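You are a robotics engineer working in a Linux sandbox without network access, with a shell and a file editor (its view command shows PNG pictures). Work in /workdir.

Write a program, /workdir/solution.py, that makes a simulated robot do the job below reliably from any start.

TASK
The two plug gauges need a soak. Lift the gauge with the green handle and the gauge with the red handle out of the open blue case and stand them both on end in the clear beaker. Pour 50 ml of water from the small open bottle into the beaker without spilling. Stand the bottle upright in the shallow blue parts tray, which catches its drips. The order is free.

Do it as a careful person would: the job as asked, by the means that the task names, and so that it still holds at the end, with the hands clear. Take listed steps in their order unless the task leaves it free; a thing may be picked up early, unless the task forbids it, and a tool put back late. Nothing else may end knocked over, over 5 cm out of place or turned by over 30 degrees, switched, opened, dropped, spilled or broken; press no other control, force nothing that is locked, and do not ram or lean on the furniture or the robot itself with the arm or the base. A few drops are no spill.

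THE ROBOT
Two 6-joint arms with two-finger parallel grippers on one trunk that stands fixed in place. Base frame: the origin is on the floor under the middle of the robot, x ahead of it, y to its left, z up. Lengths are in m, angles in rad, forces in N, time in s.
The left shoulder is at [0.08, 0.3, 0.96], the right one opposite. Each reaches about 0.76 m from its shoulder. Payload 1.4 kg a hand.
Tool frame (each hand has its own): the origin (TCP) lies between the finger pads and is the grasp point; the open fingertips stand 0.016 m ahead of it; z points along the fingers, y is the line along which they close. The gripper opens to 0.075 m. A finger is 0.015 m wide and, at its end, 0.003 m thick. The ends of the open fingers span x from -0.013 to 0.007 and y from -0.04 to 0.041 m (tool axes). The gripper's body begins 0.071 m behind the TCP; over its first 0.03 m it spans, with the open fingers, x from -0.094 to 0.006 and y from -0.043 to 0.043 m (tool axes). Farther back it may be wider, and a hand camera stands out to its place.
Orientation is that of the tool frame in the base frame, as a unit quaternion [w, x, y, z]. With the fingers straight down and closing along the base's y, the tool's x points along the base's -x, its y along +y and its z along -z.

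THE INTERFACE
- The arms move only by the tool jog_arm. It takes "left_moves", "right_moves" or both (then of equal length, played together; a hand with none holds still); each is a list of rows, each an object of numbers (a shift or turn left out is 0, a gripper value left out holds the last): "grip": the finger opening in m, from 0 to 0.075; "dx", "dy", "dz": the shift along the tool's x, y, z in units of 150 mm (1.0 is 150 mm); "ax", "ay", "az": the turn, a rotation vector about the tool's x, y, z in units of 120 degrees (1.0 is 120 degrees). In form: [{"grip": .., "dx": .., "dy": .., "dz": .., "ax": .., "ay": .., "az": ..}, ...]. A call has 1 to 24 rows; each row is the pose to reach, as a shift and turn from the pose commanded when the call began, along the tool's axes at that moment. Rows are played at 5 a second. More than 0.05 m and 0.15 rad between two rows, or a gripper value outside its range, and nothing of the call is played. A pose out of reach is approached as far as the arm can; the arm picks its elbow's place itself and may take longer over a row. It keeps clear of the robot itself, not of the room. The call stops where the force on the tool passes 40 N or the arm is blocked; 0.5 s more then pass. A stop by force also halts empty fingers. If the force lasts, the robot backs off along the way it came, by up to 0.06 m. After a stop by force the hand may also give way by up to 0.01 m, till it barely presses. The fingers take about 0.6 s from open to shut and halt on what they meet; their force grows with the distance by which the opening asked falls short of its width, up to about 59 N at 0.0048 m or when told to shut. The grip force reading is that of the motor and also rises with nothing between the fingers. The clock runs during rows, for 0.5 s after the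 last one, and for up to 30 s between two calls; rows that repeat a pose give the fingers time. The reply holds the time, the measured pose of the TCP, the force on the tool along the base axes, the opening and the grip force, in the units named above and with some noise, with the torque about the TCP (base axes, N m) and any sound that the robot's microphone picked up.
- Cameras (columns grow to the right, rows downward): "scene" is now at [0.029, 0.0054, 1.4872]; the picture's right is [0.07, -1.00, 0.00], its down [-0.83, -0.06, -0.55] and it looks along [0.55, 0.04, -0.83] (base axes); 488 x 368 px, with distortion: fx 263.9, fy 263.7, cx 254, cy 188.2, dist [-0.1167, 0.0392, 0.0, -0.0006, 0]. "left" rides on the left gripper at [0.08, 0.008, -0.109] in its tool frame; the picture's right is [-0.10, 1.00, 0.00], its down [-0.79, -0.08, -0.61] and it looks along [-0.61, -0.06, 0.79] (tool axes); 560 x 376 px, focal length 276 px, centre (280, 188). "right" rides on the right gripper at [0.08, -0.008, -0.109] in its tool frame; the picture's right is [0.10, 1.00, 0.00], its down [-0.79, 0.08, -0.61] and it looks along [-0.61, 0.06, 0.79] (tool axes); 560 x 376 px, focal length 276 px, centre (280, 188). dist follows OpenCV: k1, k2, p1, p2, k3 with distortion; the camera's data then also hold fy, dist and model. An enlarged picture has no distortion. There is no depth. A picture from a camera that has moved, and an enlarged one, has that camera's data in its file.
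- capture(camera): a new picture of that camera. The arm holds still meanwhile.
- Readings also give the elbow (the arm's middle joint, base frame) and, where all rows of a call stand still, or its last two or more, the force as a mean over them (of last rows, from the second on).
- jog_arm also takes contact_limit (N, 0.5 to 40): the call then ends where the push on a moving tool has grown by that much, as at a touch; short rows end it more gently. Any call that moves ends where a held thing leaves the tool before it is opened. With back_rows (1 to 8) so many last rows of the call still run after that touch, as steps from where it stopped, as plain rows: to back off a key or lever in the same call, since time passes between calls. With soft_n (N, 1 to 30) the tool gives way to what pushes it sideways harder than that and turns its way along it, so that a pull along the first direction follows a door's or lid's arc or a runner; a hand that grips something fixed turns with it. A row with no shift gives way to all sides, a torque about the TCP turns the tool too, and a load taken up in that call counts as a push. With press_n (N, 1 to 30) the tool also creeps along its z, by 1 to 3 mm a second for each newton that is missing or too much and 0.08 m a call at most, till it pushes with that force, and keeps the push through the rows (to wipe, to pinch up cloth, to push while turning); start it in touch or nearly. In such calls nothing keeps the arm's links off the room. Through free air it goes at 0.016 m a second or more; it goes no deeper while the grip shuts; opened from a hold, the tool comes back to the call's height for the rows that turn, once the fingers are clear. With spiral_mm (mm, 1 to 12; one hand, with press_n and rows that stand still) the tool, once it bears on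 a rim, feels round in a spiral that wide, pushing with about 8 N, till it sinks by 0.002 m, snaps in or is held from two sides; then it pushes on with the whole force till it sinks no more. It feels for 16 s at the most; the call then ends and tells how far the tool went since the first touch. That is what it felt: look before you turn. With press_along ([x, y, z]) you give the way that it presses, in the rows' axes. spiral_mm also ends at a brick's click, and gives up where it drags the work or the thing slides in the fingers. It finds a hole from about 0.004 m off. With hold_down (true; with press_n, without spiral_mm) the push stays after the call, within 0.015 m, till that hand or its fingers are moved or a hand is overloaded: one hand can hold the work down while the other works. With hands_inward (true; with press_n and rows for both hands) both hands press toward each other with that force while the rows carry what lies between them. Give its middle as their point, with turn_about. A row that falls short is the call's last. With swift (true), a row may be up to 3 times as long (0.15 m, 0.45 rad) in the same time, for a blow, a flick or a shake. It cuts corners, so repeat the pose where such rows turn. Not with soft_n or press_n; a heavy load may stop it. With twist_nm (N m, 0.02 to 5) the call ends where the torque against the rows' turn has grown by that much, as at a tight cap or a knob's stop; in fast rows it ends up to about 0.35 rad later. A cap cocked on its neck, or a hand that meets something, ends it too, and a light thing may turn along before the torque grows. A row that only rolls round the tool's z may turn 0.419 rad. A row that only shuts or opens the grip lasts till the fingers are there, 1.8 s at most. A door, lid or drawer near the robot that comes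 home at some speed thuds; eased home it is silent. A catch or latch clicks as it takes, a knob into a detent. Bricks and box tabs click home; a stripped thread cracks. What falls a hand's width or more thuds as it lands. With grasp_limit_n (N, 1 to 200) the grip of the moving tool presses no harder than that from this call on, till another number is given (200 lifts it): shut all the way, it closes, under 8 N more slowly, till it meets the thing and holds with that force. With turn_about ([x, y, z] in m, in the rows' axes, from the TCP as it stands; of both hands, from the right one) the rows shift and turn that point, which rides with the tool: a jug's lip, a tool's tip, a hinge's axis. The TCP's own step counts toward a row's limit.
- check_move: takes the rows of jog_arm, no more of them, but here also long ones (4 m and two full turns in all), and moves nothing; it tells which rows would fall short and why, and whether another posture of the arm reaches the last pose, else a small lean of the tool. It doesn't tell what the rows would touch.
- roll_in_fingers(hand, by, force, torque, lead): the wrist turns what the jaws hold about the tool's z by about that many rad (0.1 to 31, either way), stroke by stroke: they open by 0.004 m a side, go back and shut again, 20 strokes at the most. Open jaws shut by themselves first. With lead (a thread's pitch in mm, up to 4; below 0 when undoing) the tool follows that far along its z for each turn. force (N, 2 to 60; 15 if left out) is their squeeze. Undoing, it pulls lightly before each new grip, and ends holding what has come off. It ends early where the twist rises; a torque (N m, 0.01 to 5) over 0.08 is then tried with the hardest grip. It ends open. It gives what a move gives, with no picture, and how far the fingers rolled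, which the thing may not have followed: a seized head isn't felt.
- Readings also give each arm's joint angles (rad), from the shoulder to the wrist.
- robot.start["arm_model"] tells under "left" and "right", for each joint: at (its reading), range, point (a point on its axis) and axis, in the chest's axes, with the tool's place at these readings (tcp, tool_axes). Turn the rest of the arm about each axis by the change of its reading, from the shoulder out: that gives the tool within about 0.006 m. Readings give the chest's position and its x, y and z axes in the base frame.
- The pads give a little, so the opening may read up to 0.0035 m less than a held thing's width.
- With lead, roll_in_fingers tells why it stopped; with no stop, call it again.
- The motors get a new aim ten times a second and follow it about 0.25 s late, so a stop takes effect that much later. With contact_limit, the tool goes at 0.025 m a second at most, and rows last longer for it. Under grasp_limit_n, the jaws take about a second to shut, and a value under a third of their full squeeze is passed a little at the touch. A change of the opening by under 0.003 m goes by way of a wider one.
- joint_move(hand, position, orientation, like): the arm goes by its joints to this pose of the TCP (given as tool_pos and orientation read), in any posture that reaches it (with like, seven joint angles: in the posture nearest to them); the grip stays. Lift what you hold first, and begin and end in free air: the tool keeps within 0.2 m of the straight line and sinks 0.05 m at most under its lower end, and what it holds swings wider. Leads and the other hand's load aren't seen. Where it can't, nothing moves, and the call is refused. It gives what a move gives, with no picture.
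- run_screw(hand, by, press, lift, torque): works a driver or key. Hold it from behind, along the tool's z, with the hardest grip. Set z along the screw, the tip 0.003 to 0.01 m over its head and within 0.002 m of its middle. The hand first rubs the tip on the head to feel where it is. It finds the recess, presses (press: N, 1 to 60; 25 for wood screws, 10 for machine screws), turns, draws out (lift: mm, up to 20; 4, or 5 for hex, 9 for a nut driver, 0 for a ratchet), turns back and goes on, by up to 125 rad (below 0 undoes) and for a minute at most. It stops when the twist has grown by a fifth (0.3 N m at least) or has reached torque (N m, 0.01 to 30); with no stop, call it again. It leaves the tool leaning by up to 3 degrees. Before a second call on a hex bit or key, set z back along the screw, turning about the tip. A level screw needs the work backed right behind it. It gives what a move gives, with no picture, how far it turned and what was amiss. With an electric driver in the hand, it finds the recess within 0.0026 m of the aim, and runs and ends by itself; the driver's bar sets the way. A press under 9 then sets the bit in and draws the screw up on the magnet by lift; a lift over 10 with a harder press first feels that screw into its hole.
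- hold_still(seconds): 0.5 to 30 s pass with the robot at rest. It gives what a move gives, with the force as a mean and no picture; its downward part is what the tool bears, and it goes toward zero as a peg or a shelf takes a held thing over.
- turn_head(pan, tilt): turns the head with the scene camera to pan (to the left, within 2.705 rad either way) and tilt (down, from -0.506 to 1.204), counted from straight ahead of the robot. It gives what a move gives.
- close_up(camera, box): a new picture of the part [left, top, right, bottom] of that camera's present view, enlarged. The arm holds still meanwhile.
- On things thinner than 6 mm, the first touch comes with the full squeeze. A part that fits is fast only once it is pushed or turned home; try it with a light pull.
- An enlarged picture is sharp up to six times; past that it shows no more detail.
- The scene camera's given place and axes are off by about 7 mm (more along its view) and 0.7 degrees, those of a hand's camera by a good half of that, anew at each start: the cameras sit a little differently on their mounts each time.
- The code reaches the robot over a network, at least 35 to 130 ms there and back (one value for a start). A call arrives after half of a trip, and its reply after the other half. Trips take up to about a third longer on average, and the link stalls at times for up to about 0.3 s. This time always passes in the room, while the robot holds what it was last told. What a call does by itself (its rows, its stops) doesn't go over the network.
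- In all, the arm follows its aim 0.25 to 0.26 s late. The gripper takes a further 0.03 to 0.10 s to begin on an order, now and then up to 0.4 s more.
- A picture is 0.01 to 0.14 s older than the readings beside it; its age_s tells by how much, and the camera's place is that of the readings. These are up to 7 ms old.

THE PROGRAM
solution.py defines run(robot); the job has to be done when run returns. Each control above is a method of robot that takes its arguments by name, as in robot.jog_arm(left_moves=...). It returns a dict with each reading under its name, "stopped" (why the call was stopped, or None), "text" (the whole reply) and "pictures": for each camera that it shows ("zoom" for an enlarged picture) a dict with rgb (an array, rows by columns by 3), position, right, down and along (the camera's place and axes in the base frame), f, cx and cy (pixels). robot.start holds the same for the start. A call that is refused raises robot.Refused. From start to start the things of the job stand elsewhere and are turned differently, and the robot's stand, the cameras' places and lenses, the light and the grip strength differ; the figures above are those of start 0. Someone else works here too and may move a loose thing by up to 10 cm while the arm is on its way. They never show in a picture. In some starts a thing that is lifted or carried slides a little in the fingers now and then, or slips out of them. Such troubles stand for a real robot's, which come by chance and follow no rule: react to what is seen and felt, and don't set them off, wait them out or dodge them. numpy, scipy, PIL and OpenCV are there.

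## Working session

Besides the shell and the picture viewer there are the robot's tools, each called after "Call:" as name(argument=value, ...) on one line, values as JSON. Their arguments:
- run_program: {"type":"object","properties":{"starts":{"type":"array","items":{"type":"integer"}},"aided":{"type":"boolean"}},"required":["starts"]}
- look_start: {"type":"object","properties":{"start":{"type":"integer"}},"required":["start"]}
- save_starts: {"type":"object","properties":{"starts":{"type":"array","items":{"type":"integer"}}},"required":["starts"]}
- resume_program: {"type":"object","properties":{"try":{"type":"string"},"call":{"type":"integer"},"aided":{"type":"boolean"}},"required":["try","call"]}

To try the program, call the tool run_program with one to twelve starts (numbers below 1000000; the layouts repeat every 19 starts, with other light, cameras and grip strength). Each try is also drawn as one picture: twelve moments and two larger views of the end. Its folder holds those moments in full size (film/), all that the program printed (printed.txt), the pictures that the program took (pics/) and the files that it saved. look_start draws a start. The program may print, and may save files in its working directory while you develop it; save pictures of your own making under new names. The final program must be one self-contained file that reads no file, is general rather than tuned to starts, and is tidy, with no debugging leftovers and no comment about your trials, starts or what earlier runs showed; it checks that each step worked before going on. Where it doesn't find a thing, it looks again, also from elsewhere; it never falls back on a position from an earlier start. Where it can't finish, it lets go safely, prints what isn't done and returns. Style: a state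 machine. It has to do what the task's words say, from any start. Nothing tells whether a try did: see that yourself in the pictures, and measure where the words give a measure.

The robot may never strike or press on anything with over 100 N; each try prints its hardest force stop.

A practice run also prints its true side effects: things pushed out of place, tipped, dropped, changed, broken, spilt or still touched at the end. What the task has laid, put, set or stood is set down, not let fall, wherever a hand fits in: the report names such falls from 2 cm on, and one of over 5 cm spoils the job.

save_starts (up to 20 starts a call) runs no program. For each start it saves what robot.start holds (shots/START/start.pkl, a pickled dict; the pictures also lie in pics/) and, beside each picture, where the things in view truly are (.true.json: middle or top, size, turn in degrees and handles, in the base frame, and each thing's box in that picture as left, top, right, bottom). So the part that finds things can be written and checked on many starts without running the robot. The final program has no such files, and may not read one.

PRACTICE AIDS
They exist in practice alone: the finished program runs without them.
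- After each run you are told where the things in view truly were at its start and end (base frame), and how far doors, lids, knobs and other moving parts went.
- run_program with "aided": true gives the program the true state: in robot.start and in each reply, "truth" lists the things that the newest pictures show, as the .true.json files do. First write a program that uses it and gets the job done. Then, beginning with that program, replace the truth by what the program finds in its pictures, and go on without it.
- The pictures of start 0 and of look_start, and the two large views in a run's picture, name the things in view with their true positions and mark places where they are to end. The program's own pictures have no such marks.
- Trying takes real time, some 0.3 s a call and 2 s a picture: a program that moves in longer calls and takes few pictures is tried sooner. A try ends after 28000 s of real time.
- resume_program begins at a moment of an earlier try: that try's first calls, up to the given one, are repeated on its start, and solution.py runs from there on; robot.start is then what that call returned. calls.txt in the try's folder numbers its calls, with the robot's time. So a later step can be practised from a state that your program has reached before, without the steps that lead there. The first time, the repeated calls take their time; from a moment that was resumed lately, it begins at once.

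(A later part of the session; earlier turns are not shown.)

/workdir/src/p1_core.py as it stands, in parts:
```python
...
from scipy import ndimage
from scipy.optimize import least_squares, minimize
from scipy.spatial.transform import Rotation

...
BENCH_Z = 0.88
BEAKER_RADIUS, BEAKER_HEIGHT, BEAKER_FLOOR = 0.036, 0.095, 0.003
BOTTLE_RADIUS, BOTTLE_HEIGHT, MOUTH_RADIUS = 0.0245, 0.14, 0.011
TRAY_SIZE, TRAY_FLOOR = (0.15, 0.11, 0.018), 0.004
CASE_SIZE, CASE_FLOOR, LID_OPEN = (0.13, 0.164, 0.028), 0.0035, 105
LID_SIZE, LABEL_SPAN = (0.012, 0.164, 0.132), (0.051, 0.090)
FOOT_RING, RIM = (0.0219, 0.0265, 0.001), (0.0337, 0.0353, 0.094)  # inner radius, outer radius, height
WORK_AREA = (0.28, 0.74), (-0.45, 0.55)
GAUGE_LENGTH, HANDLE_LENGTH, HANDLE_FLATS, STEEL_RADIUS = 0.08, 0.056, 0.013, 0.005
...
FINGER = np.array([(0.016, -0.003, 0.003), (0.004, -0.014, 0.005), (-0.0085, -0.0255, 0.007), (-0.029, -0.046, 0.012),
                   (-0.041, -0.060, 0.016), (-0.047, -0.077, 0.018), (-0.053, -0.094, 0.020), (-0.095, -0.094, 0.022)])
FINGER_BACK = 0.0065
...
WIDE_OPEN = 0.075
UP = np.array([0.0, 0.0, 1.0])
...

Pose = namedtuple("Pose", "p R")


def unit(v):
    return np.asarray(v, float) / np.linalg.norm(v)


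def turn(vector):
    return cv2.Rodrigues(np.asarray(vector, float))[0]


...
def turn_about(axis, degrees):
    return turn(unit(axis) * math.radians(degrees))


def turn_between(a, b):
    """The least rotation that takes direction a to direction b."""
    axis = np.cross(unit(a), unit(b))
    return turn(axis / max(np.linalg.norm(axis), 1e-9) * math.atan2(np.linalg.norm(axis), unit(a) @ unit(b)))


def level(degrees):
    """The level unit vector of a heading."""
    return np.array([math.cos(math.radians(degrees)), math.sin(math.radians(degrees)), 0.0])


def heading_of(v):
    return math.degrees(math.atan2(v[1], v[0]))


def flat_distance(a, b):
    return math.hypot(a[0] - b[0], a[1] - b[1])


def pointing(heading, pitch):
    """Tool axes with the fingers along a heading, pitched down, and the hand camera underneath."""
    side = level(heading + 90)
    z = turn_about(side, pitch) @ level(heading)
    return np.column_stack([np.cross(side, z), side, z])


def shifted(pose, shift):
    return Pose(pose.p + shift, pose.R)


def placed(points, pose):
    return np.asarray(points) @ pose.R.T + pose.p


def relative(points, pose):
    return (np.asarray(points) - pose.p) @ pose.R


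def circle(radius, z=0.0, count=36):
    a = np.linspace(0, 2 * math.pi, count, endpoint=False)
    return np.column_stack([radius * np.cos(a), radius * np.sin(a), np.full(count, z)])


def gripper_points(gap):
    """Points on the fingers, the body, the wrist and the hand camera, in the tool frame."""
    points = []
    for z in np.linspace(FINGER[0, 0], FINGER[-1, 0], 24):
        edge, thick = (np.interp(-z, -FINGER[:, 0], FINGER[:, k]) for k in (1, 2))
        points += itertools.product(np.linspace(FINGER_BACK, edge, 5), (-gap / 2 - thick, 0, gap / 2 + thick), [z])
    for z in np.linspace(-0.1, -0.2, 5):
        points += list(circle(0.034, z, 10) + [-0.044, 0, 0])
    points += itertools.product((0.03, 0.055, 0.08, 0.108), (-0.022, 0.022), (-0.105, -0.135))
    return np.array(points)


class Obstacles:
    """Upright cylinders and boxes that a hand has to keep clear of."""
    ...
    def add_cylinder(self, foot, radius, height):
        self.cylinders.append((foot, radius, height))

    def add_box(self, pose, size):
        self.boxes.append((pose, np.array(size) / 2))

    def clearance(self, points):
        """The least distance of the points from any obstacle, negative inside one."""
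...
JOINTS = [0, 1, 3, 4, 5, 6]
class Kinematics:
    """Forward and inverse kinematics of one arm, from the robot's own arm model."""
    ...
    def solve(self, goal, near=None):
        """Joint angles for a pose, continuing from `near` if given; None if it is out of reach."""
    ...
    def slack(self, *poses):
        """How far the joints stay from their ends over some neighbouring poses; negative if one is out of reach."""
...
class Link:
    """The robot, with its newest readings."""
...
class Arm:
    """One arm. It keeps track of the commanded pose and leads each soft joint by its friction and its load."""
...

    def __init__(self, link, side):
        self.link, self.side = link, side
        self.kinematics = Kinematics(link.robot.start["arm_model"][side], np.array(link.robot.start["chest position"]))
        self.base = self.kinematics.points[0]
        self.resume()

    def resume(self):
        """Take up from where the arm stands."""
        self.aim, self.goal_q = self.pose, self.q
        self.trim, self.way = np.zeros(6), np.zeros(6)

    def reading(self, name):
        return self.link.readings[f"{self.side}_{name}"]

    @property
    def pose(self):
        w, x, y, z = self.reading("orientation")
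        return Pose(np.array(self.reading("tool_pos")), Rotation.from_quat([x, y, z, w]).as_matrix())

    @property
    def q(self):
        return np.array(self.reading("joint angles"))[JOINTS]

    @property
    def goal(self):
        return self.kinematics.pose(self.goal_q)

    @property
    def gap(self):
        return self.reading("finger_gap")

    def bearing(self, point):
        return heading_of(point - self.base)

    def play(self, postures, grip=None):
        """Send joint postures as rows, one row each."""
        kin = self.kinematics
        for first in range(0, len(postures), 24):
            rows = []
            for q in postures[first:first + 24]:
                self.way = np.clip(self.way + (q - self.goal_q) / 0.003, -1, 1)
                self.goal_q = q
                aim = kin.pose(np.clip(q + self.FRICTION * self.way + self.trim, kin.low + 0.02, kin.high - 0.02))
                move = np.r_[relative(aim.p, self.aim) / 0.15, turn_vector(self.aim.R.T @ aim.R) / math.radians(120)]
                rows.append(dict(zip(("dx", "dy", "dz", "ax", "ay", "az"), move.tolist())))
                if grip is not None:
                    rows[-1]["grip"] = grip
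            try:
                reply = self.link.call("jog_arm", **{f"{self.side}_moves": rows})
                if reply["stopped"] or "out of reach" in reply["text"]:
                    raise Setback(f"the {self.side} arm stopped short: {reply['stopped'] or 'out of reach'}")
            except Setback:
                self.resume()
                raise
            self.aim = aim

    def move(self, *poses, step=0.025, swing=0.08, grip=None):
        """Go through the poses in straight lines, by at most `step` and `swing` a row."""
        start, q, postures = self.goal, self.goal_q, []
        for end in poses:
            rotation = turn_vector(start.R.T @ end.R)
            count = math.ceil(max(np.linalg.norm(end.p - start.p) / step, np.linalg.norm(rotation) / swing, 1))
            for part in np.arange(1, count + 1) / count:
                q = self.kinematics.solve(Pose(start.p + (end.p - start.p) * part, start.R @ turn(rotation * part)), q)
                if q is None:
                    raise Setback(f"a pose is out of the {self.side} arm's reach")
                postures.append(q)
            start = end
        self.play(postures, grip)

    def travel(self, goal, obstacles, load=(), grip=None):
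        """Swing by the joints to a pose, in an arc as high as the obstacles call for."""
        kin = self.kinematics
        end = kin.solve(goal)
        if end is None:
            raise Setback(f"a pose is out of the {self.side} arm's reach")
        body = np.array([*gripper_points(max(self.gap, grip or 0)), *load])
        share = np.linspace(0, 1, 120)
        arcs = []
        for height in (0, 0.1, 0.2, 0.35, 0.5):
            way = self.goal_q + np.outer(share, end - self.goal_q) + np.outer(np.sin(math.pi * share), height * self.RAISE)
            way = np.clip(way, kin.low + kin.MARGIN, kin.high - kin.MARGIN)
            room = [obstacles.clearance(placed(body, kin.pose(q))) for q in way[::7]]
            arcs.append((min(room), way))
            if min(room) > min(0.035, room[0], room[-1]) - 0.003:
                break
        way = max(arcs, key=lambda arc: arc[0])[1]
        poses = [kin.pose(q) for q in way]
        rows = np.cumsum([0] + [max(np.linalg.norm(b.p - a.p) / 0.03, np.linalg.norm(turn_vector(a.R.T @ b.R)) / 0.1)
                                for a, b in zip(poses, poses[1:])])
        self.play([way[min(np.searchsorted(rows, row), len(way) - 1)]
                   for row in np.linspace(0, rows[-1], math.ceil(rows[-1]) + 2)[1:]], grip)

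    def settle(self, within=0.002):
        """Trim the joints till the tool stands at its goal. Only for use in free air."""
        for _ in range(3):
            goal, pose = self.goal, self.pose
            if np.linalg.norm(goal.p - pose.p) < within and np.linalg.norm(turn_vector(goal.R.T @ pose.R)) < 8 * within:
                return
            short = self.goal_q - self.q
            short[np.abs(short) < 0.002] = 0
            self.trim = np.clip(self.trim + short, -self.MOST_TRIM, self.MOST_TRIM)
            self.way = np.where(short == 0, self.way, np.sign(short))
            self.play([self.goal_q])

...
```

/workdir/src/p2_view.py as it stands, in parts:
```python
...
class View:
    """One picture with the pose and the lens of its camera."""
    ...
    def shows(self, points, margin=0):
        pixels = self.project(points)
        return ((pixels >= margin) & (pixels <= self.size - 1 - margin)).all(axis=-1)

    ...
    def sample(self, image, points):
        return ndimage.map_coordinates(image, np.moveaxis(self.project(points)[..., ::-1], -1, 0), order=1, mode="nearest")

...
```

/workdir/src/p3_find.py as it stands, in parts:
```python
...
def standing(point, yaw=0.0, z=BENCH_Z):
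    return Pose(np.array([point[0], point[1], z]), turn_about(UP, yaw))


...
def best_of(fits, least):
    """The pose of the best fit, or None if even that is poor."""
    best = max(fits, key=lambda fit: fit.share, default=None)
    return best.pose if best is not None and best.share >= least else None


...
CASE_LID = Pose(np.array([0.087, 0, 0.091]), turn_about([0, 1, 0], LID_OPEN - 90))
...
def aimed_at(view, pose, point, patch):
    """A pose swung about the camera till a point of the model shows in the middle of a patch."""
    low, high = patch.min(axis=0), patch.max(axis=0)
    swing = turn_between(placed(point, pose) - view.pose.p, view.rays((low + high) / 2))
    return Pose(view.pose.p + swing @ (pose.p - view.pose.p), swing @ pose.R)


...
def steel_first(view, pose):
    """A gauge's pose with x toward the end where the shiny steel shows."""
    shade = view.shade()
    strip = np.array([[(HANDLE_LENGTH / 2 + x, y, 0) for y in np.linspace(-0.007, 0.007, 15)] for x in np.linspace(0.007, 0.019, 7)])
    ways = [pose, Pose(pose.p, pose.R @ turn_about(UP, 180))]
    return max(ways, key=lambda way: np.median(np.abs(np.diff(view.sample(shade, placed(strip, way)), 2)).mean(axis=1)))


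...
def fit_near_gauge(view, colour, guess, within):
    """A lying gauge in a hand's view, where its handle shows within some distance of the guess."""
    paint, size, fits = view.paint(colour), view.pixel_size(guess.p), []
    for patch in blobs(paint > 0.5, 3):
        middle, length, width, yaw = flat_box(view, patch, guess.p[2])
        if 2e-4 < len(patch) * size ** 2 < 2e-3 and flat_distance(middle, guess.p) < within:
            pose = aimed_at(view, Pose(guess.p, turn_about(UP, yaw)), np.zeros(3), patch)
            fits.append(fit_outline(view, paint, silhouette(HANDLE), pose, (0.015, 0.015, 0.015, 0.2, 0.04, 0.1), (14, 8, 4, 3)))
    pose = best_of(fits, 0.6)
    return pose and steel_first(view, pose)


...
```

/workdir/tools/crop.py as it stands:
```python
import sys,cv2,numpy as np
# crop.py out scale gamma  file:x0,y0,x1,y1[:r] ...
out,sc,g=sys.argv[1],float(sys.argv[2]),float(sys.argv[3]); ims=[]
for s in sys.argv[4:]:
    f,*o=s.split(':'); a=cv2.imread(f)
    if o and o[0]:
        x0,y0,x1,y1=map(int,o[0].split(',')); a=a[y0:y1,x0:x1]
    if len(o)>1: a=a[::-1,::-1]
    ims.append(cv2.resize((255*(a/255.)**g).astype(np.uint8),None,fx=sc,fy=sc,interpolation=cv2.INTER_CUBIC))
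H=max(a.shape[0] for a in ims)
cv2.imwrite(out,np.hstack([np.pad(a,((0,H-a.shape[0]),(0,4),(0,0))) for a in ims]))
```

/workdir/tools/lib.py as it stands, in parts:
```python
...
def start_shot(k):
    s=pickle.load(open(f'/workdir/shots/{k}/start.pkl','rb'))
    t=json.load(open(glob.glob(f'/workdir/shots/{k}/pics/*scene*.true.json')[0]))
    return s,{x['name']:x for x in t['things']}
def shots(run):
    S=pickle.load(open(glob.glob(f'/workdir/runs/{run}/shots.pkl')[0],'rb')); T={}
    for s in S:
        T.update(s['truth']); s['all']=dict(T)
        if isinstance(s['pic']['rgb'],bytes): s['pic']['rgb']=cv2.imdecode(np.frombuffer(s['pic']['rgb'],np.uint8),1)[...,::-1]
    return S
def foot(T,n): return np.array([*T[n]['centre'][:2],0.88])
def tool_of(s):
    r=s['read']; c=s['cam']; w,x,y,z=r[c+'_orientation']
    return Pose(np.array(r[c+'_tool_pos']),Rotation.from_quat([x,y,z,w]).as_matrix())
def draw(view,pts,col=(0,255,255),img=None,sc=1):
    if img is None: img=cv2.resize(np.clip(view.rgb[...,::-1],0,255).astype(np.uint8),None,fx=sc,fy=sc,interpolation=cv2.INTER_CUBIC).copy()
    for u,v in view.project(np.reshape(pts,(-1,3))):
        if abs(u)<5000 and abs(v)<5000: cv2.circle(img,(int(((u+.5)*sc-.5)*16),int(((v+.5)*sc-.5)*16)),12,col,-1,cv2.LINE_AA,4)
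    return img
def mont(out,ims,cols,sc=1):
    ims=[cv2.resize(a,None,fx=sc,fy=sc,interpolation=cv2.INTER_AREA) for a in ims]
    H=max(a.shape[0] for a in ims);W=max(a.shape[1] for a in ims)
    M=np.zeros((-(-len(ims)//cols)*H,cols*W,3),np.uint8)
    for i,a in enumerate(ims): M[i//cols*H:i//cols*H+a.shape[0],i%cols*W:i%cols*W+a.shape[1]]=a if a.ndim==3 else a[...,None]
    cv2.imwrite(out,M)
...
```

View /workdir/view/a.png

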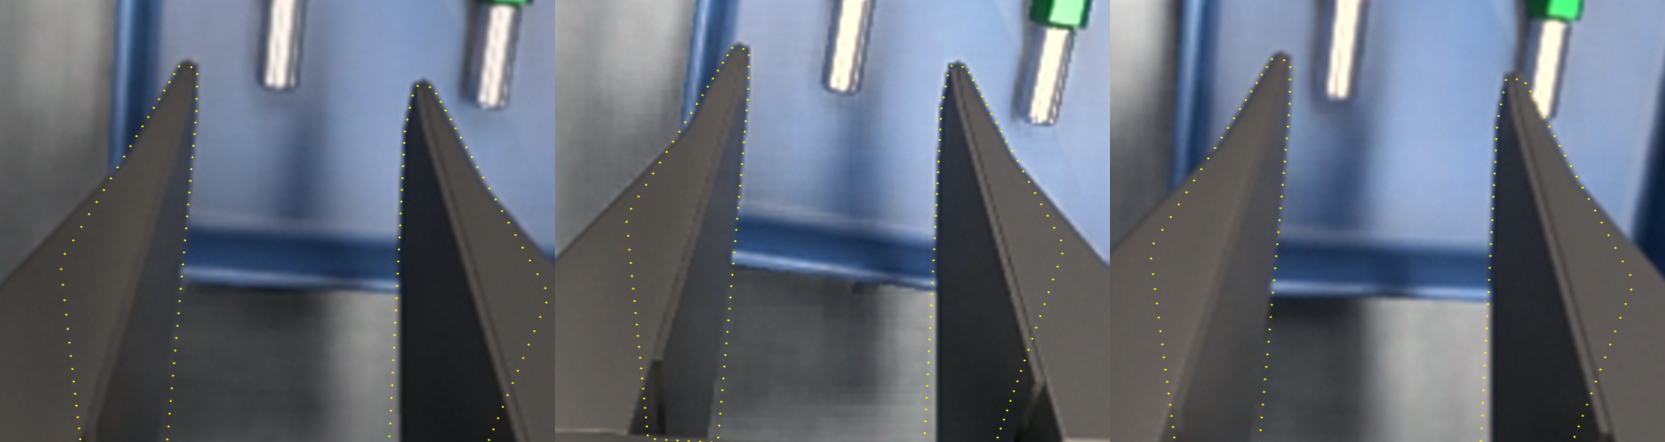

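```bash
cd /workdir; cat > /tmp/t11.py <<'EOF'
exec(open('/workdir/tools/lib.py').read())
for k in range(19):
    s,T=start_shot(k)
    g=lambda n:np.array(T[n]['centre'][:2]).round(2) if n in T else None
    print(k,s['left_tool_pos'],np.round(s['left_orientation'],1),s['right_tool_pos'][2],'G',g('red plug gauge'),'K',g('sample beaker'),'B',g('small water bottle'),'T',g('blue parts tray'))
print(np.array(s['arm_model']['right']['range']).T, s['chest position'])
EOF
python /tmp/t11.py; python tools/crop.py view/a.png 2 0.7 runs/007_start4/scene.png:200,90,488,280 runs/007_start3/scene.png:260,100,488,330
```

```text
0 [0.3074, 0.3001, 0.8857] [0. 0. 1. 0.] 0.8849 G [ 0.49 -0.15] K [ 0.53 -0.  ] B [0.58 0.17] T [0.43 0.25]
1 [0.3055, 0.2996, 0.8851] [0. 0. 1. 0.] 0.8844 G [ 0.49 -0.15] K [0.46 0.07] B [0.58 0.09] T [0.43 0.21]
2 [0.3082, 0.3005, 0.8848] [0. 0. 1. 0.] 0.8844 G [ 0.49 -0.15] K [0.47 0.02] B [0.6  0.24] T [0.44 0.25]
3 [0.3061, 0.3014, 1.033] [0. 0. 1. 0.] 1.0342 G [ 0.44 -0.1 ] K [0.42 0.05] B [0.49 0.3 ] T [0.38 0.24]
4 [0.3057, 0.2999, 0.8848] [0. 0. 1. 0.] 0.8845 G [ 0.54 -0.2 ] K [0.61 0.03] B [0.62 0.13] T [0.46 0.14]
5 [0.306, 0.2989, 0.8854] [ 0.  0.  1. -0.] 0.8847 G [ 0.49 -0.1 ] K [0.44 0.1 ] B [0.55 0.41] T [0.42 0.24]
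6 [0.3057, 0.2979, 0.8844] [ 0.  0.  1. -0.] 0.8846 G [ 0.49 -0.15] K [ 0.46 -0.  ] B [0.57 0.22] T [0.42 0.18]
7 [0.3064, 0.3004, 0.8851] [0. 0. 1. 0.] 0.8845 G [ 0.49 -0.15] K [0.51 0.03] B [0.61 0.27] T [0.44 0.22]
8 [0.3083, 0.298, 0.885] [ 0.  0.  1. -0.] 0.8841 G [ 0.49 -0.1 ] K [0.43 0.06] B [0.54 0.19] T [0.43 0.24]
9 [0.3069, 0.3001, 1.0329] [ 0.  0.  1. -0.] 1.0347 G [ 0.44 -0.1 ] K [0.41 0.07] B [0.44 0.38] T [0.39 0.21]
10 [0.3089, 0.2999, 0.8859] [0. 0. 1. 0.] 0.8846 G [ 0.54 -0.1 ] K [0.57 0.1 ] B [0.57 0.38] T [0.46 0.24]
11 [0.3014, 0.2988, 0.8877] [-0.  0.  1. -0.] 0.8847 G [ 0.49 -0.15] K [ 0.53 -0.01] B [0.6 0.3] T [0.43 0.2 ]
12 [0.307, 0.2998, 0.8854] [0. 0. 1. 0.] 0.885 G [ 0.49 -0.15] K [0.48 0.01] B [0.56 0.3 ] T [0.44 0.24]
13 [0.3032, 0.2975, 0.891] [-0.  0.  1. -0.] 0.8846 G [ 0.49 -0.1 ] K [0.6  0.11] B [0.6  0.27] T [0.46 0.13]
14 [0.3056, 0.2998, 1.0328] [0. 0. 1. 0.] 1.0344 G [ 0.44 -0.2 ] K [0.52 0.  ] B [0.49 0.28] T [0.37 0.2 ]
15 [0.3033, 0.2979, 1.0321] [-0.  0.  1. -0.] 1.0335 G [ 0.44 -0.2 ] K [0.53 0.01] B [0.49 0.14] T [0.39 0.28]
16 [0.3067, 0.2981, 0.8852] [ 0.  0.  1. -0.] 0.8845 G [ 0.49 -0.2 ] K [ 0.55 -0.01] B [0.57 0.28] T [0.53 0.15]
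17 [0.3067, 0.3001, 0.885] [0. 0. 1. 0.] 0.8846 G [ 0.49 -0.15] K [0.55 0.03] B [0.47 0.31] T [0.43 0.16]
18 [0.3067, 0.3005, 0.8854] [0. 0. 1. 0.] 0.8843 G [ 0.49 -0.15] K [0.55 0.06] B [0.57 0.16] T [0.43 0.21]
[[-2.5831 -1.5359  0.      0.0349 -1.5359  0.0349 -2.0595]
 [ 3.0194  2.0595  0.      3.0543  1.5359  3.1067  2.0595]] [-0.0001, -0.0001, 0.9602]
```

View /workdir/view/a.png

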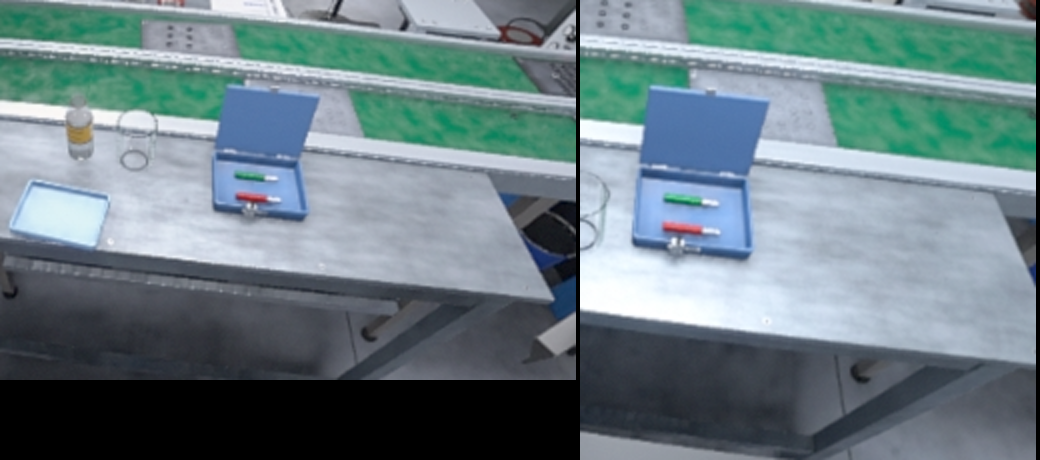

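```bash
cd /workdir; python - <<'EOF'
s=open('src/p1_core.py').read()
s=s.replace('''def circle(radius''','''def composed(frame, pose):
    return Pose(placed(pose.p, frame), frame.R @ pose.R)


def seen_from(frame, pose):
    return Pose(relative(pose.p, frame), frame.R.T @ pose.R)


def angle_between(a, b):
    return math.degrees(math.acos(np.clip(unit(a) @ unit(b), -1, 1)))


def circle(radius''')
s=s.replace('''    for z in np.linspace(-0.1, -0.2, 5):''','''    points += itertools.product(np.linspace(FINGER_BACK, -0.094, 5), (-0.043, 0.043), (-0.071, -0.101))
    for z in np.linspace(-0.1, -0.2, 5):''')
a=s.index('    def __init__(self, link, side):'); b=s.index('    def play(self')
s=s[:a]+'''    def __init__(self, link, side):
        self.link, self.side = link, side
        self.kinematics = Kinematics(link.robot.start["arm_model"][side], np.array(link.robot.start["chest position"]))
        self.base = self.kinematics.points[0]
        self.error = NO_ERROR
        self.resume()

    def resume(self):
        """Take up from where the arm stands."""
        self.aim, self.goal_q = self.read_pose, self.q
        self.trim, self.way = np.zeros(6), np.zeros(6)

    def reading(self, name):
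        return self.link.readings[f"{self.side}_{name}"]

    def corrected(self, pose):
        """Where the tool truly is at a reading, as far as `error` is known."""
        return Pose(pose.p + self.error.p, self.error.R @ pose.R)

    def as_read(self, pose):
        return Pose(pose.p - self.error.p, self.error.R.T @ pose.R)

    @property
    def read_pose(self):
        w, x, y, z = self.reading("orientation")
        return Pose(np.array(self.reading("tool_pos")), Rotation.from_quat([x, y, z, w]).as_matrix())

    @property
    def pose(self):
        return self.corrected(self.read_pose)

    @property
    def goal(self):
        return self.corrected(self.kinematics.pose(self.goal_q))

    @property
    def q(self):
        return np.array(self.reading("joint angles"))[JOINTS]

    @property
    def gap(self):
        return self.reading("finger_gap")

    def bearing(self, point):
        return heading_of(point - self.base)

    def reaches(self, *poses):
        return self.kinematics.slack(*map(self.as_read, poses)) > 0.03

    def learn_error(self, seen, true):
        """Correct the readings by an upright thing that the hand's camera sees elsewhere than it stands."""
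        upright, tool = turn_between(seen.R[:, 2], UP), self.pose.p
        self.error = Pose(self.error.p + true.p + upright @ (tool - seen.p) - tool, upright @ self.error.R)

'''+s[b:]
s=s.replace('''q = self.kinematics.solve(Pose(start.p + (end.p - start.p) * part, start.R @ turn(rotation * part)), q)
''','''pose = Pose(start.p + (end.p - start.p) * part, start.R @ turn(rotation * part))
                q = self.kinematics.solve(self.as_read(pose), q)
''')
s=s.replace("end = kin.solve(goal)","end = kin.solve(self.as_read(goal))")
s=s.replace('''    def settle(self''','''    def rise(self, z):
        """Go straight up to a height, or as far as the arm reaches."""
        start = self.goal
        for lift in np.arange(z - start.p[2], 0.005, -0.02):
            if self.kinematics.solve(self.as_read(shifted(start, lift * UP)), self.goal_q) is not None:
                return self.move(shifted(start, lift * UP))

    def settle(self''')
s=s.replace('''Pose = namedtuple("Pose", "p R")
''','''Pose = namedtuple("Pose", "p R")
NO_ERROR = Pose(np.zeros(3), np.eye(3))
''')
open('src/p1_core.py','w').write(s)

s=open('src/p3_find.py').read()
s=s.replace('''    pose = best_of(fits, 0.6)
    return pose and steel_first(view, pose)''','''    return best_of(fits, 0.6)''')
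s=s.replace('''            pose = aimed_at(view, Pose(guess.p, turn_about(UP, yaw)), np.zeros(3), patch)''','''            yaw += 180 * (level(yaw) @ guess.R[:, 0] < 0)
            pose = aimed_at(view, Pose(guess.p, turn_about(UP, yaw)), np.zeros(3), patch)''')
open('src/p3_find.py','w').write(s)
EOF
cat > src/p4_plan.py <<'EOF'


# ------------------------------------------------------------------------------------------------------------- plans

BOTTLE = np.concatenate([circle(radius, z, 12) for radius, z in
                         [(BOTTLE_RADIUS, z) for z in np.linspace(0, 0.1, 9)] + [(0.019, 0.112), (0.014, 0.123), (0.012, 0.14)]])
GAUGE = np.array([(x, y, z) for x in np.linspace(0, GAUGE_LENGTH, 11) - HANDLE_LENGTH / 2
                  for y, z, _ in circle(0.0072 if x < HANDLE_LENGTH / 2 else STEEL_RADIUS, 0, 6)])
GAUGE_FOOT = np.array([GAUGE_LENGTH - HANDLE_LENGTH / 2, 0, 0])
CARRY_Z = BENCH_Z + 0.135
BOTTLE_GAP, SEARCH_GAP, PICK_GAP, RELEASE_GAP = 0.047, 0.045, 0.032, 0.021


class Layout:
    """Where the things stand on the bench; None for one that is not there."""

    def __init__(self):
        self.case = self.tray = self.bottle = self.beaker = None

    def obstacles(self, *without):
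        found = Obstacles()
        if "bench" not in without:
            found.add_box(standing((1.3, 0), z=BENCH_Z - 0.1), (2, 3, 0.2))
        found.add_box(standing((1.3, WORK_AREA[1][1] + 0.5)), (2, 1, 0.22))
        if self.case is not None:
            found.add_box(composed(self.case, CASE_LID), LID_SIZE)
            for middle, size in CASE_WALLS:
                found.add_box(composed(self.case, Pose(np.array(middle), np.eye(3))), size)
        if self.tray is not None and "tray" not in without:
            found.add_box(shifted(self.tray, TRAY_SIZE[2] / 2 * UP), TRAY_SIZE)
        if self.bottle is not None and "bottle" not in without:
            found.add_cylinder(self.bottle.p, BOTTLE_RADIUS, BOTTLE_HEIGHT)
        if self.beaker is not None and "beaker" not in without:
            found.add_cylinder(self.beaker.p, BEAKER_RADIUS + 0.002, BEAKER_HEIGHT)
        return found

    def support_z(self, point):
        """The height of what a thing at this place lies on."""
        for thing, size, floor in ((self.case, CASE_SIZE, CASE_FLOOR), (self.tray, TRAY_SIZE, TRAY_FLOOR)):
            if thing is not None and (np.abs(relative(point, thing)[:2]) < np.array(size[:2]) / 2).all():
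                return BENCH_Z + floor
        return BENCH_Z


def least_room(obstacles, body, *poses):
    return obstacles.clearance(np.concatenate([placed(body, pose) for pose in poses]))


def best_reachable(arm, options):
    """Of options (score, poses, plan), the plan with the best score whose poses the arm reaches; None if there is none."""
    ranked = sorted(options, key=lambda option: -option[0])
    return next((plan for score, poses, plan in ranked if arm.reaches(*poses)), None)


def sight_room(eye, target, points):
    """How far the points stay from a line of sight."""
    return np.linalg.norm(np.cross(points - eye, unit(target - eye)), axis=1).min()


def plan_bottle_grip(arm, layout):
    """Poses to see the bottle from above, to see it from close by, and to grip it."""
    obstacles, body, options = layout.obstacles("bottle"), gripper_points(WIDE_OPEN), []
    for pitch, swing in itertools.product((26, 32, 38), range(-70, 71, 10)):
        heading = arm.bearing(layout.bottle.p) + swing
        R, back = pointing(heading, pitch), -level(heading)
        grip = Pose(layout.bottle.p + 0.083 * UP + 0.005 * R[:, 2], R)
        near = shifted(grip, 0.065 * back + 0.012 * UP)
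        high = Pose(grip.p + 0.11 * back + 0.12 * UP, pointing(heading, pitch + 10))
        room = least_room(obstacles, body, near, shifted(grip, 0.03 * back), grip)
        if room > 0.004:
            score = min(room, 0.025) - 1e-4 * abs(swing) - 4e-4 * abs(pitch - 32)
            options.append((score, (high, near, grip, shifted(grip, 0.14 * UP)), (high, near, grip)))
    return best_reachable(arm, options)


def upright_axes(held, heading):
    """Tool axes along a heading that hold the bottle upright."""
    R = pointing(heading, 30)
    return turn_between(R @ held.R[:, 2], UP) @ R


def bottle_at(held, foot, heading):
    R = upright_axes(held, heading)
    return Pose(foot - R @ held.p, R)


def plan_bottle_stand(arm, layout, held, place, eye):
    """The heading to set the bottle down with, so that the hand hides little of the place."""
    obstacles, body, options = layout.obstacles(), gripper_points(WIDE_OPEN), []
    for heading in arm.bearing(place) + np.arange(-70, 71, 10):
        down = bottle_at(held, place, heading)
        high, away = shifted(down, (CARRY_Z - place[2]) * UP), shifted(down, 0.02 * UP - 0.055 * level(heading))
        room = least_room(obstacles, body, down, away)
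        if room > 0.002:
            score = min(room, 0.02) + 0.1 * min(sight_room(eye, place, placed(body, high)), 0.06) - 2e-5 * abs(heading + 20)
            options.append((score, (high, down, away), heading))
    return best_reachable(arm, options)


class PourPath:
    """Tool poses that tip the bottle toward a heading with its lip over the beaker."""

    TILTS = np.array([0, 20, 40, 55, 70, 80, 90, 105])

    def __init__(self, held, beaker, toward, skew):
        self.held, self.beaker, self.toward, self.heading = held, beaker, toward, toward + skew
        self.body = np.r_[gripper_points(BOTTLE_GAP), placed(BOTTLE, held)]
        glass = Obstacles()
        glass.add_cylinder(beaker.p, BEAKER_RADIUS + 0.006, BEAKER_HEIGHT)
        self.lifts = [next((lift for lift in np.arange(0.025, 0.2, 0.004)
                            if least_room(glass, self.body, self.at(tilt, lift)) > (0.014 if tilt > 55 else 0.026)), 0.2)
                      for tilt in self.TILTS]

    def at(self, tilt, lift=None):
        lift = np.interp(tilt, self.TILTS, self.lifts) if lift is None else lift
        upright, way = upright_axes(self.held, self.heading), level(self.toward)
        lip = placed(BOTTLE_HEIGHT * UP, self.held) + MOUTH_RADIUS * way @ upright
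        R = turn_about(level(self.toward + 90), tilt) @ upright
        return Pose(self.beaker.p + (BEAKER_HEIGHT + lift) * UP - 0.006 * way - R @ lip, R)

    def between(self, first, last):
        return [self.at(tilt) for tilt in np.linspace(first, last, 2 + int(abs(last - first) / 4))[1:]]


def plan_pour(arm, layout, held, eye):
    """A way to pour that keeps clear of things and lets the head camera see the beaker's foot."""
    obstacles, options = layout.obstacles("beaker"), []
    for toward, skew in itertools.product(range(-170, -59, 10), (60, 75)):
        path = PourPath(held, layout.beaker, toward, skew)
        poses = [path.at(tilt) for tilt in (0, 30, 55, 80, 97)]
        room = least_room(obstacles, path.body, *poses)
        sight = min(sight_room(eye, layout.beaker.p + 0.015 * level(0), placed(path.body, pose)) for pose in poses[3:])
        if room > 0.01:
            options.append((min(room, 0.03) + 2 * min(sight, 0.035) - 5e-5 * abs(toward + 130) - 2e-4 * skew, poses, path))
    return best_reachable(arm, options)


def over_gauge(heading, slant, lean, side):
    """Tool axes for a lying gauge: the fingers slant toward its steel end, and side 1 has the camera at that end."""
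    along = level(heading)
    R = pointing(heading, 90 - slant) @ turn_about(UP, 180 * (side > 0))
    return turn_about(along, lean) @ R


def gauge_grip(layout, gauge, style):
    """The pose in which the fingertips rest on the support beside a lying gauge."""
    place, slant, lean, side = style
    R = over_gauge(heading_of(gauge.R[:, 0]), slant, lean, side)
    point = placed([place, 0, 0], gauge)
    return Pose(standing(point, z=layout.support_z(point)).p - R @ [FINGER[0, 1], 0, FINGER[0, 0]], R)


END_STYLES = [(0.005 - HANDLE_LENGTH / 2, 28, lean, 1) for lean in (0, -8, 8, -15, 15)]
MIDDLE_STYLES = list(itertools.product([0.004], (0, -12, 12), (0, -8, 8, -16, 16, -24, 24), (1, -1)))


def grip_options(layout, gauge, styles):
    obstacles, options = layout.obstacles("bench"), []
    body, open_body = gripper_points(PICK_GAP), gripper_points(SEARCH_GAP)
    for style in styles:
        grip = gauge_grip(layout, gauge, style)
        hover = shifted(grip, HOVER * UP)
        room = min(least_room(obstacles, body, grip), least_room(obstacles, open_body, hover))
        if room > 0.003:
            options.append((min(room, 0.016) - 3e-4 * abs(style[2]) - 1e-4 * abs(style[1]), (hover, grip), style))
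    return options


def plan_turning_places(arm, layout, view):
    """Poses on plain, free bench in which a gauge can be gripped by the end of its handle, best first."""
    shade = view.shade(1.0)
    rough = np.hypot(*np.gradient(shade))
    light = np.median(view.sample(shade, circle(0.06) + layout.beaker.p))
    obstacles, places = layout.obstacles("bench"), []
    for x, y in itertools.product(np.arange(0.38, 0.57, 0.02), np.arange(-0.48, 0.0, 0.03)):
        patch = np.concatenate([circle(radius, BENCH_Z, 24) for radius in (0.01, 0.025, 0.04, 0.055)]) + [x, y, 0]
        if view.shows(patch).all() and np.sort(view.sample(rough, patch))[-4] < 0.07 and view.sample(shade, patch).min() > light - 0.7:
            if obstacles.clearance(patch + 0.01 * UP) > 0.02:
                places += [(math.hypot(x - 0.44, y + 0.28) + 1e-3 * abs(heading - 100), standing((x, y), heading, BENCH_Z + 0.007))
                           for heading in (80, 100, 120)]
    for _, gauge in sorted(places, key=lambda place: place[0]):
        if best_reachable(arm, grip_options(layout, gauge, END_STYLES[:1])):
            yield gauge


def plan_beaker_sight(arm, layout):
    """A pose like that of standing a gauge, from which the hand's camera sees the beaker's foot."""
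    obstacles, body, options = layout.obstacles(), gripper_points(RELEASE_GAP), []
    for swing, pitch, back in itertools.product((-20, 0, 20), range(35, 56, 5), np.arange(0.05, 0.16, 0.02)):
        heading = arm.bearing(layout.beaker.p) + swing
        pose = Pose(layout.beaker.p + 0.135 * UP - back * level(heading), pointing(heading, pitch))
        sight = layout.beaker.p - 0.027 * level(heading) - placed([0.08, 0, -0.109], pose)
        if angle_between(sight, level(heading)) < pitch - 9 and least_room(obstacles, body, pose) > 0.02:
            options.append((-back - 5e-4 * abs(swing) - 1e-3 * abs(pitch - 45), [pose], pose))
    return best_reachable(arm, options)


def room_in_beaker(beaker, points):
    """The least distance of points that are meant to be in or over the beaker from its wall."""
    inside = BEAKER_BORE - np.hypot(*(points - beaker.p)[:, :2].T)
    return np.maximum(inside, 0.8 * (points[:, 2] - beaker.p[2] - BEAKER_HEIGHT)).min()


def plan_gauge_stand(arm, layout, held, standing_gauges):
    """The tool pose in which the held gauge's steel end is just over the beaker's floor."""
    beaker, obstacles, options = layout.beaker, layout.obstacles("beaker"), []
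    body, fingers = gripper_points(RELEASE_GAP), gripper_points(RELEASE_GAP - 0.002)
    inner = np.r_[fingers[fingers[:, 2] > -0.06], placed(GAUGE, held)]
    others = [KDTree(placed(np.outer(np.linspace(-HANDLE_LENGTH / 2, GAUGE_FOOT[0], 30), [1, 0, 0]), g)) for g in standing_gauges]
    for swing, pitch in itertools.product(range(-45, 46, 15), range(26, 51, 4)):
        heading = arm.bearing(beaker.p) + swing
        R = pointing(heading, pitch)
        lean = angle_between(R @ held.R[:, 0], -UP)
        if lean > 22:
            continue
        height = BEAKER_FLOOR + 0.005 - (R @ placed(GAUGE_FOOT, held))[2]
        choices = []
        for ahead, aside in itertools.product(np.arange(-0.006, 0.02, 0.002), np.arange(-0.009, 0.01, 0.003)):
            pose = Pose(beaker.p + ahead * level(heading) + aside * level(heading + 90) + height * UP, R)
            points = placed(inner, pose)
            room = min([room_in_beaker(beaker, points)] + [other.query(points)[0].min() - 0.005 for other in others])
            choices.append((room + (0 if others else 0.5 * aside), room, pose))
        score, room, pose = max(choices, key=lambda choice: choice[0])
        high = shifted(pose, (BEAKER_HEIGHT + 0.012) * UP)
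        around = least_room(obstacles, body, pose, high)
        if room > 0 and around > 0.004:
            wish = -2e-5 * abs(swing) if others else 6e-5 * swing
            options.append((score + 0.4 * min(around, 0.016) + wish - 1e-4 * max(lean - 12, 0), (high, pose), (high, pose, room)))
    return best_reachable(arm, options)
EOF
python - <<'EOF'
s=open('/workdir/src/p1_core.py').read()
s=s.replace('BEAKER_RADIUS, BEAKER_HEIGHT, BEAKER_FLOOR = 0.036, 0.095, 0.003','BEAKER_RADIUS, BEAKER_BORE, BEAKER_HEIGHT, BEAKER_FLOOR = 0.036, 0.033, 0.095, 0.003')
s=s.replace('from scipy.spatial.transform','from scipy.spatial import KDTree\nfrom scipy.spatial.transform').replace(', minimize','')
s=s.replace('WORK_AREA = (0.28, 0.74), (-0.45, 0.55)','''CASE_WALLS = [((x, 0, 0.014), (0.005, 0.164, 0.028)) for x in (-0.0625, 0.0625)] + [((-0.072, 0.02, 0.023), (0.02, 0.02, 0.046))]
CASE_WALLS += [((0, y, 0.014), (0.13, 0.005, 0.028)) for y in (-0.0795, 0.0795)]
WORK_AREA = (0.28, 0.74), (-0.5, 0.55)''')
open('/workdir/src/p1_core.py','w').write(s)
s=open('/workdir/src/p4_plan.py').read()
s=s.replace('CARRY_Z = BENCH_Z + 0.135','CARRY_Z, HOVER = BENCH_Z + 0.135, 0.035')
open('/workdir/src/p4_plan.py','w').write(s)
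EOF
cat >> tools/lib.py <<'EOF'
class FakeRobot:
    Refused=RuntimeError
    def __init__(s,start): s.start=start
def fake(k):
    s,T=start_shot(k); link=Link(FakeRobot(s)); lay=Layout()
    if k==3: T['blue parts tray']['yaw']=T['blue parts tray']['yaw']
    lay.case=standing(foot(T,'red plug gauge')+[.028,0,0]); lay.beaker=standing(foot(T,'sample beaker')); lay.bottle=standing(foot(T,'small water bottle')); lay.tray=standing(foot(T,'blue parts tray'),T['blue parts tray']['yaw'])
    return s,T,Arm(link,'left'),Arm(link,'right'),lay
def hp(R): return f"{heading_of(R[:,2]):.0f}/{-math.degrees(math.asin(R[2,2])):.0f}"
EOF
cat > /tmp/t12.py <<'EOF'
exec(open('/workdir/tools/lib.py').read())
eye=np.array([0.03,0.005,1.487])
for k in range(19):
    s,T,L,A,lay=fake(k); t0=time.time(); o=f'{k:2d} '
    g=plan_bottle_grip(L,lay); held=seen_from(g[2],lay.bottle); o+=f"grip {hp(g[2].R)} r{least_room(lay.obstacles('bottle'),gripper_points(.075),*g[1:])*1000:.0f}"
    B=lay.bottle; lay.bottle=None; t1=time.time()
    p=plan_pour(L,lay,held,eye); t2=time.time()
    o+=' pour '+('None' if p is None else f"{p.toward} {p.heading-p.toward} s{min(sight_room(eye,lay.beaker.p+[.015,0,0],placed(p.body,p.at(t))) for t in (80,97))*1000:.0f} lift{np.round(np.array(p.lifts[3:])*1000).astype(int)}")
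    h=plan_bottle_stand(L,lay,held,lay.tray.p+.004*UP,eye); o+=f' stand {h and round(h)}'; lay.bottle=standing(lay.tray.p)
    p=plan_beaker_sight(A,lay); o+=' sight '+('None' if p is None else f"{hp(p.R)} {flat_distance(p.p,lay.beaker.p):.2f}")
    t3=time.time(); place=next(plan_turning_places(A,lay,View(s['pictures']['scene'])),None); o+=f' place {place and place.p[:2].round(2)} {place and round(heading_of(place.R[:,0]))}'
    for c in('red','green'):
        G=Pose(np.array(T[c+' plug gauge']['centre'])+[0,.012,0],turn_about(UP,-90))
        st=best_reachable(A,grip_options(lay,G,MIDDLE_STYLES)); o+=f' {st and st[1:]}'+('E' if best_reachable(A,grip_options(lay,G,END_STYLES)) else '')
    G=standing((.44,-.28),100,.887); held=seen_from(gauge_grip(lay,G,END_STYLES[0]),G); t4=time.time()
    r=plan_gauge_stand(A,lay,held,[]); o+=' ins '+('None' if r is None else f"{hp(r[1].R)} r{r[2]*1000:.1f}")
    print(o,f'| {t1-t0:.1f} {t2-t1:.1f} {t4-t3:.1f} {time.time()-t4:.1f}')
EOF
python /tmp/t12.py
```

```text
 0 grip -14/32 r26 pour -100 60 s25 lift[81 53 45 45 57] stand -18 sight 32/50 0.09 place None None (0, 0, -1) (0, 8, -1) ins 62/42 r3.9 | 0.2 2.0 0.4 0.6
 1 grip -62/32 r23 pour -150 60 s15 lift[81 53 45 45 57] stand -24 sight 43/50 0.09 place [ 0.52 -0.33] 80 (0, 0, -1) (0, 8, -1) ins 88/38 r3.6 | 0.3 2.1 0.7 0.5
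 2 grip -6/32 r26 pour -90 60 s12 lift[81 53 45 45 57] stand -18 sight 37/50 0.09 place None None (0, 0, -1) (0, 8, -1) ins 82/42 r3.9 | 0.2 1.8 0.4 0.5
 3 grip -1/32 r26 pour -170 75 s12 lift[81 53 45 49 61] stand -21 sight 45/50 0.09 place [ 0.44 -0.27] 100 (0, 0, 1) (0, 8, 1) ins 90/42 r3.9 | 0.2 2.2 0.6 0.5
 4 grip -47/32 r25 pour -90 75 s23 lift[81 53 45 49 61] stand -22 sight 31/50 0.09 place None None None (0, 16, 1) ins 46/26 r0.7 | 0.1 2.2 2.2 2.7
 5 grip 12/32 r44 pour -150 60 s16 lift[81 53 45 45 57] stand -20 sight 46/50 0.09 place [ 0.5  -0.27] 80 (-12, 0, 1) (0, 8, -1) ins 76/42 r3.9 | 0.2 2.3 0.9 0.8
 6 grip -9/32 r26 pour -100 60 s12 lift[81 53 45 45 57] stand -19 sight 36/50 0.09 place None None (0, 0, -1) (0, 8, -1) ins 81/42 r3.9 | 0.2 2.5 0.6 0.5
 7 grip -3/32 r26 pour -90 60 s20 lift[81 53 45 45 57] stand -22 sight 36/50 0.09 place None None (0, 0, -1) (0, 8, -1) ins 66/38 r3.6 | 0.2 2.5 0.6 0.7
 8 grip -13/32 r26 pour -170 75 s15 lift[81 53 45 49 61] stand -19 sight 44/50 0.09 place [ 0.5  -0.27] 80 (-12, 0, 1) (0, 8, -1) ins 89/42 r3.9 | 0.1 1.9 0.8 0.4
 9 grip 11/32 r44 pour -170 75 s14 lift[81 53 45 49 61] stand -16 sight 47/50 0.09 place [ 0.44 -0.27] 100 (0, 0, 1) (0, 8, 1) ins 92/42 r3.9 | 0.1 1.8 0.4 0.4
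10 grip 8/32 r44 pour -90 60 s34 lift[81 53 45 45 57] stand -18 sight 38/50 0.09 place [ 0.5  -0.27] 80 None (0, 16, -1) ins 38/26 r0.7 | 0.1 1.8 1.9 2.0
11 grip -0/32 r27 pour -100 60 s25 lift[81 53 45 45 57] stand -25 sight 32/50 0.09 place None None (0, 0, -1) (0, 8, -1) ins 62/42 r3.9 | 0.1 2.1 0.5 0.7
12 grip 0/32 r26 pour -90 60 s12 lift[81 53 45 45 57] stand -20 sight 37/50 0.09 place None None (0, 0, -1) (0, 8, -1) ins 82/42 r3.9 | 0.1 2.3 0.6 0.4
13 grip -3/32 r44 pour -90 60 s37 lift[81 53 45 45 57] stand -24 sight 37/45 0.11 place [ 0.52 -0.27] 80 (-12, 0, 1) (0, 8, -1) ins None | 0.1 2.2 1.1 1.9
14 grip -3/32 r26 pour -100 60 s21 lift[81 53 45 45 57] stand -18 sight 33/50 0.09 place [ 0.44 -0.36] 80 (0, 0, 1) (0, 0, 1) ins 78/38 r3.6 | 0.1 1.6 0.7 0.6
15 grip -20/32 r28 pour -90 60 s22 lift[81 53 45 45 57] stand -24 sight 34/50 0.09 place [ 0.44 -0.36] 80 (0, 0, 1) (0, 0, 1) ins 64/38 r3.6 | 0.2 2.5 0.6 0.5
16 grip -2/32 r44 pour -100 60 s29 lift[81 53 45 45 57] stand -18 sight 31/50 0.09 place None None (0, 0, 1) (0, 8, 1) ins 61/38 r3.6 | 0.1 2.0 0.4 0.6
17 grip 1/32 r44 pour -90 60 s26 lift[81 53 45 45 57] stand -21 sight 34/50 0.09 place None None (0, 0, -1) (0, 8, -1) ins 49/38 r3.6 | 0.2 2.1 0.5 1.1
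18 grip -25/32 r15 pour -90 60 s29 lift[81 53 45 45 57] stand -23 sight 37/50 0.09 place None None (0, 0, -1) (0, 8, -1) ins 67/30 r0.5 | 0.6 2.3 0.5 1.3
```

```bash
cd /workdir; cat > /tmp/t13.py <<'EOF'
exec(open('/workdir/tools/lib.py').read())
for k in (4,10,13,18):
    s,T,L,A,lay=fake(k); print(k,'dist',flat_distance(lay.beaker.p,A.base),'left',flat_distance(lay.beaker.p,L.base))
    for z in (0.075,0.18):
        o=''
        for swing in (-30,-15,0,15,30):
            h=A.bearing(lay.beaker.p)+swing; best=None
            for p in range(10,60,2):
                P=Pose(lay.beaker.p+z*UP+0.012*level(h),pointing(h,p))
                if A.reaches(P): best=p; q=A.kinematics.solve(P)
            o+=f' sw{swing}:{best}'
            if swing==0 and best: o+=str(q.round(2))
        print('  ',z,o)
    for c in('red',):
        G=Pose(np.array(T[c+' plug gauge']['centre'])+[0,.012,0],turn_about(UP,-90))
        for st in MIDDLE_STYLES:
            if st[1]!=0 or st[2]<0: continue
            g=gauge_grip(lay,G,st); print('    ',st[1:],round(least_room(lay.obstacles('bench'),gripper_points(.032),g)*1000),A.reaches(g),A.reaches(shifted(g,.035*UP)),end='')
        print()
print(A.kinematics.points, A.kinematics.tool.p)
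EOF
python /tmp/t13.py
```

```text
4 dist 0.6410279401086977 left 0.6131857956606628
   0.075  sw-30:36 sw-15:40 sw0:40[ 0.54  1.07  0.52  0.68  1.57 -0.  ] sw15:40 sw30:36
   0.18  sw-30:24 sw-15:28 sw0:30[ 0.54  1.01  0.32  0.77  1.57 -0.  ] sw15:28 sw30:24
     (0, 0, 1) 6 False False     (0, 0, -1) 6 True False     (0, 8, 1) 1 True True     (0, 8, -1) 1 True True     (0, 16, 1) -5 True True     (0, 16, -1) -5 True True     (0, 24, 1) -6 True True     (0, 24, -1) -8 True True
10 dist 0.6482629250543332 left 0.5535023215850138
   0.075  sw-30:34 sw-15:38 sw0:38[0.65 1.06 0.56 0.62 1.57 0.  ] sw15:38 sw30:34
   0.18  sw-30:22 sw-15:26 sw0:28[0.65 0.98 0.41 0.67 1.57 0.  ] sw15:26 sw30:22
     (0, 0, 1) 6 False False     (0, 0, -1) 6 False False     (0, 8, 1) 1 False False     (0, 8, -1) 1 True True     (0, 16, 1) -5 True True     (0, 16, -1) -5 True True     (0, 24, 1) -6 True True     (0, 24, -1) -7 True True
13 dist 0.6775421831886188 left 0.5740935550935926
   0.075  sw-30:26 sw-15:30 sw0:32[ 0.65  1.17  0.41  0.55  1.57 -0.  ] sw15:30 sw30:26
   0.18  sw-30:14 sw-15:20 sw0:20[ 0.65  0.97  0.54  0.41  1.57 -0.  ] sw15:20 sw30:14
     (0, 0, 1) 6 False False     (0, 0, -1) 6 True False     (0, 8, 1) 1 True True     (0, 8, -1) 1 True True     (0, 16, 1) -5 True True     (0, 16, -1) -5 True True     (0, 24, 1) -6 True True     (0, 24, -1) -7 True True
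18 dist 0.612748251731492 left 0.5452892993631913
   0.075  sw-30:42 sw-15:46 sw0:46[ 0.64  1.01  0.56  0.8   1.57 -0.  ] sw15:46 sw30:42
   0.18  sw-30:30 sw-15:34 sw0:36[ 0.64  0.99  0.27  0.93  1.57 -0.  ] sw15:34 sw30:30
     (0, 0, 1) 6 True False     (0, 0, -1) 6 True True     (0, 8, 1) 1 True True     (0, 8, -1) 1 True True     (0, 16, 1) -5 True True     (0, 16, -1) -5 True True     (0, 24, 1) -6 True True     (0, 24, -1) -8 True True
[[ 0.0599 -0.3001  0.9193]
 [ 0.0799 -0.3002  0.9602]
 [ 0.1168 -0.3004  1.2216]
 [ 0.3496 -0.3017  1.1243]
 [ 0.3883 -0.302   1.0499]
 [ 0.3485 -0.3013  1.015 ]] [ 0.3032 -0.3     0.8845]
```

```bash
cd /workdir; cat > /tmp/t14.py <<'EOF'
exec(open('/workdir/tools/lib.py').read())
ims=[]
for tag in ('s60','s85'):
    d=pickle.load(open(f'runs/005_start0/{tag}.pkl','rb')); v=View(d['pictures']['zoom'])
    log=pickle.load(open('runs/005_start0/log.pkl','rb'))
    R=[x for x in (l if isinstance(l,dict) else l[-1] for l in log) if isinstance(x,dict) and 'left_tool_pos' in x]
    def pose(r): w,x,y,z=r['left_orientation']; return Pose(np.array(r['left_tool_pos']),Rotation.from_quat([x,y,z,w]).as_matrix())
    t={'s60':34.3,'s85':47.3}[tag]; r=min(R,key=lambda r:abs(r['t']-t)); P=pose(r)
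    ims.append(draw(v,placed(gripper_points(.047),P),sc=1.6))
S={s['tag']:s for s in shots('007_start3')}; v=View(S['scene2']['pic']); s=dict(S['scene2'],cam='right')
ims.append(draw(v,placed(gripper_points(.036),tool_of(s)),sc=5)[600:1190,1550:2150])
mont('view/a.png',ims,3,0.75)
EOF
python /tmp/t14.py
```

```text
Traceback (most recent call last):
  File "/tmp/t14.py", line 8, in <module>
    t={'s60':34.3,'s85':47.3}[tag]; r=min(R,key=lambda r:abs(r['t']-t)); P=pose(r)
                                      ~~~^^^^^^^^^^^^^^^^^^^^^^^^^^^^^^
ValueError: min() iterable argument is empty
```

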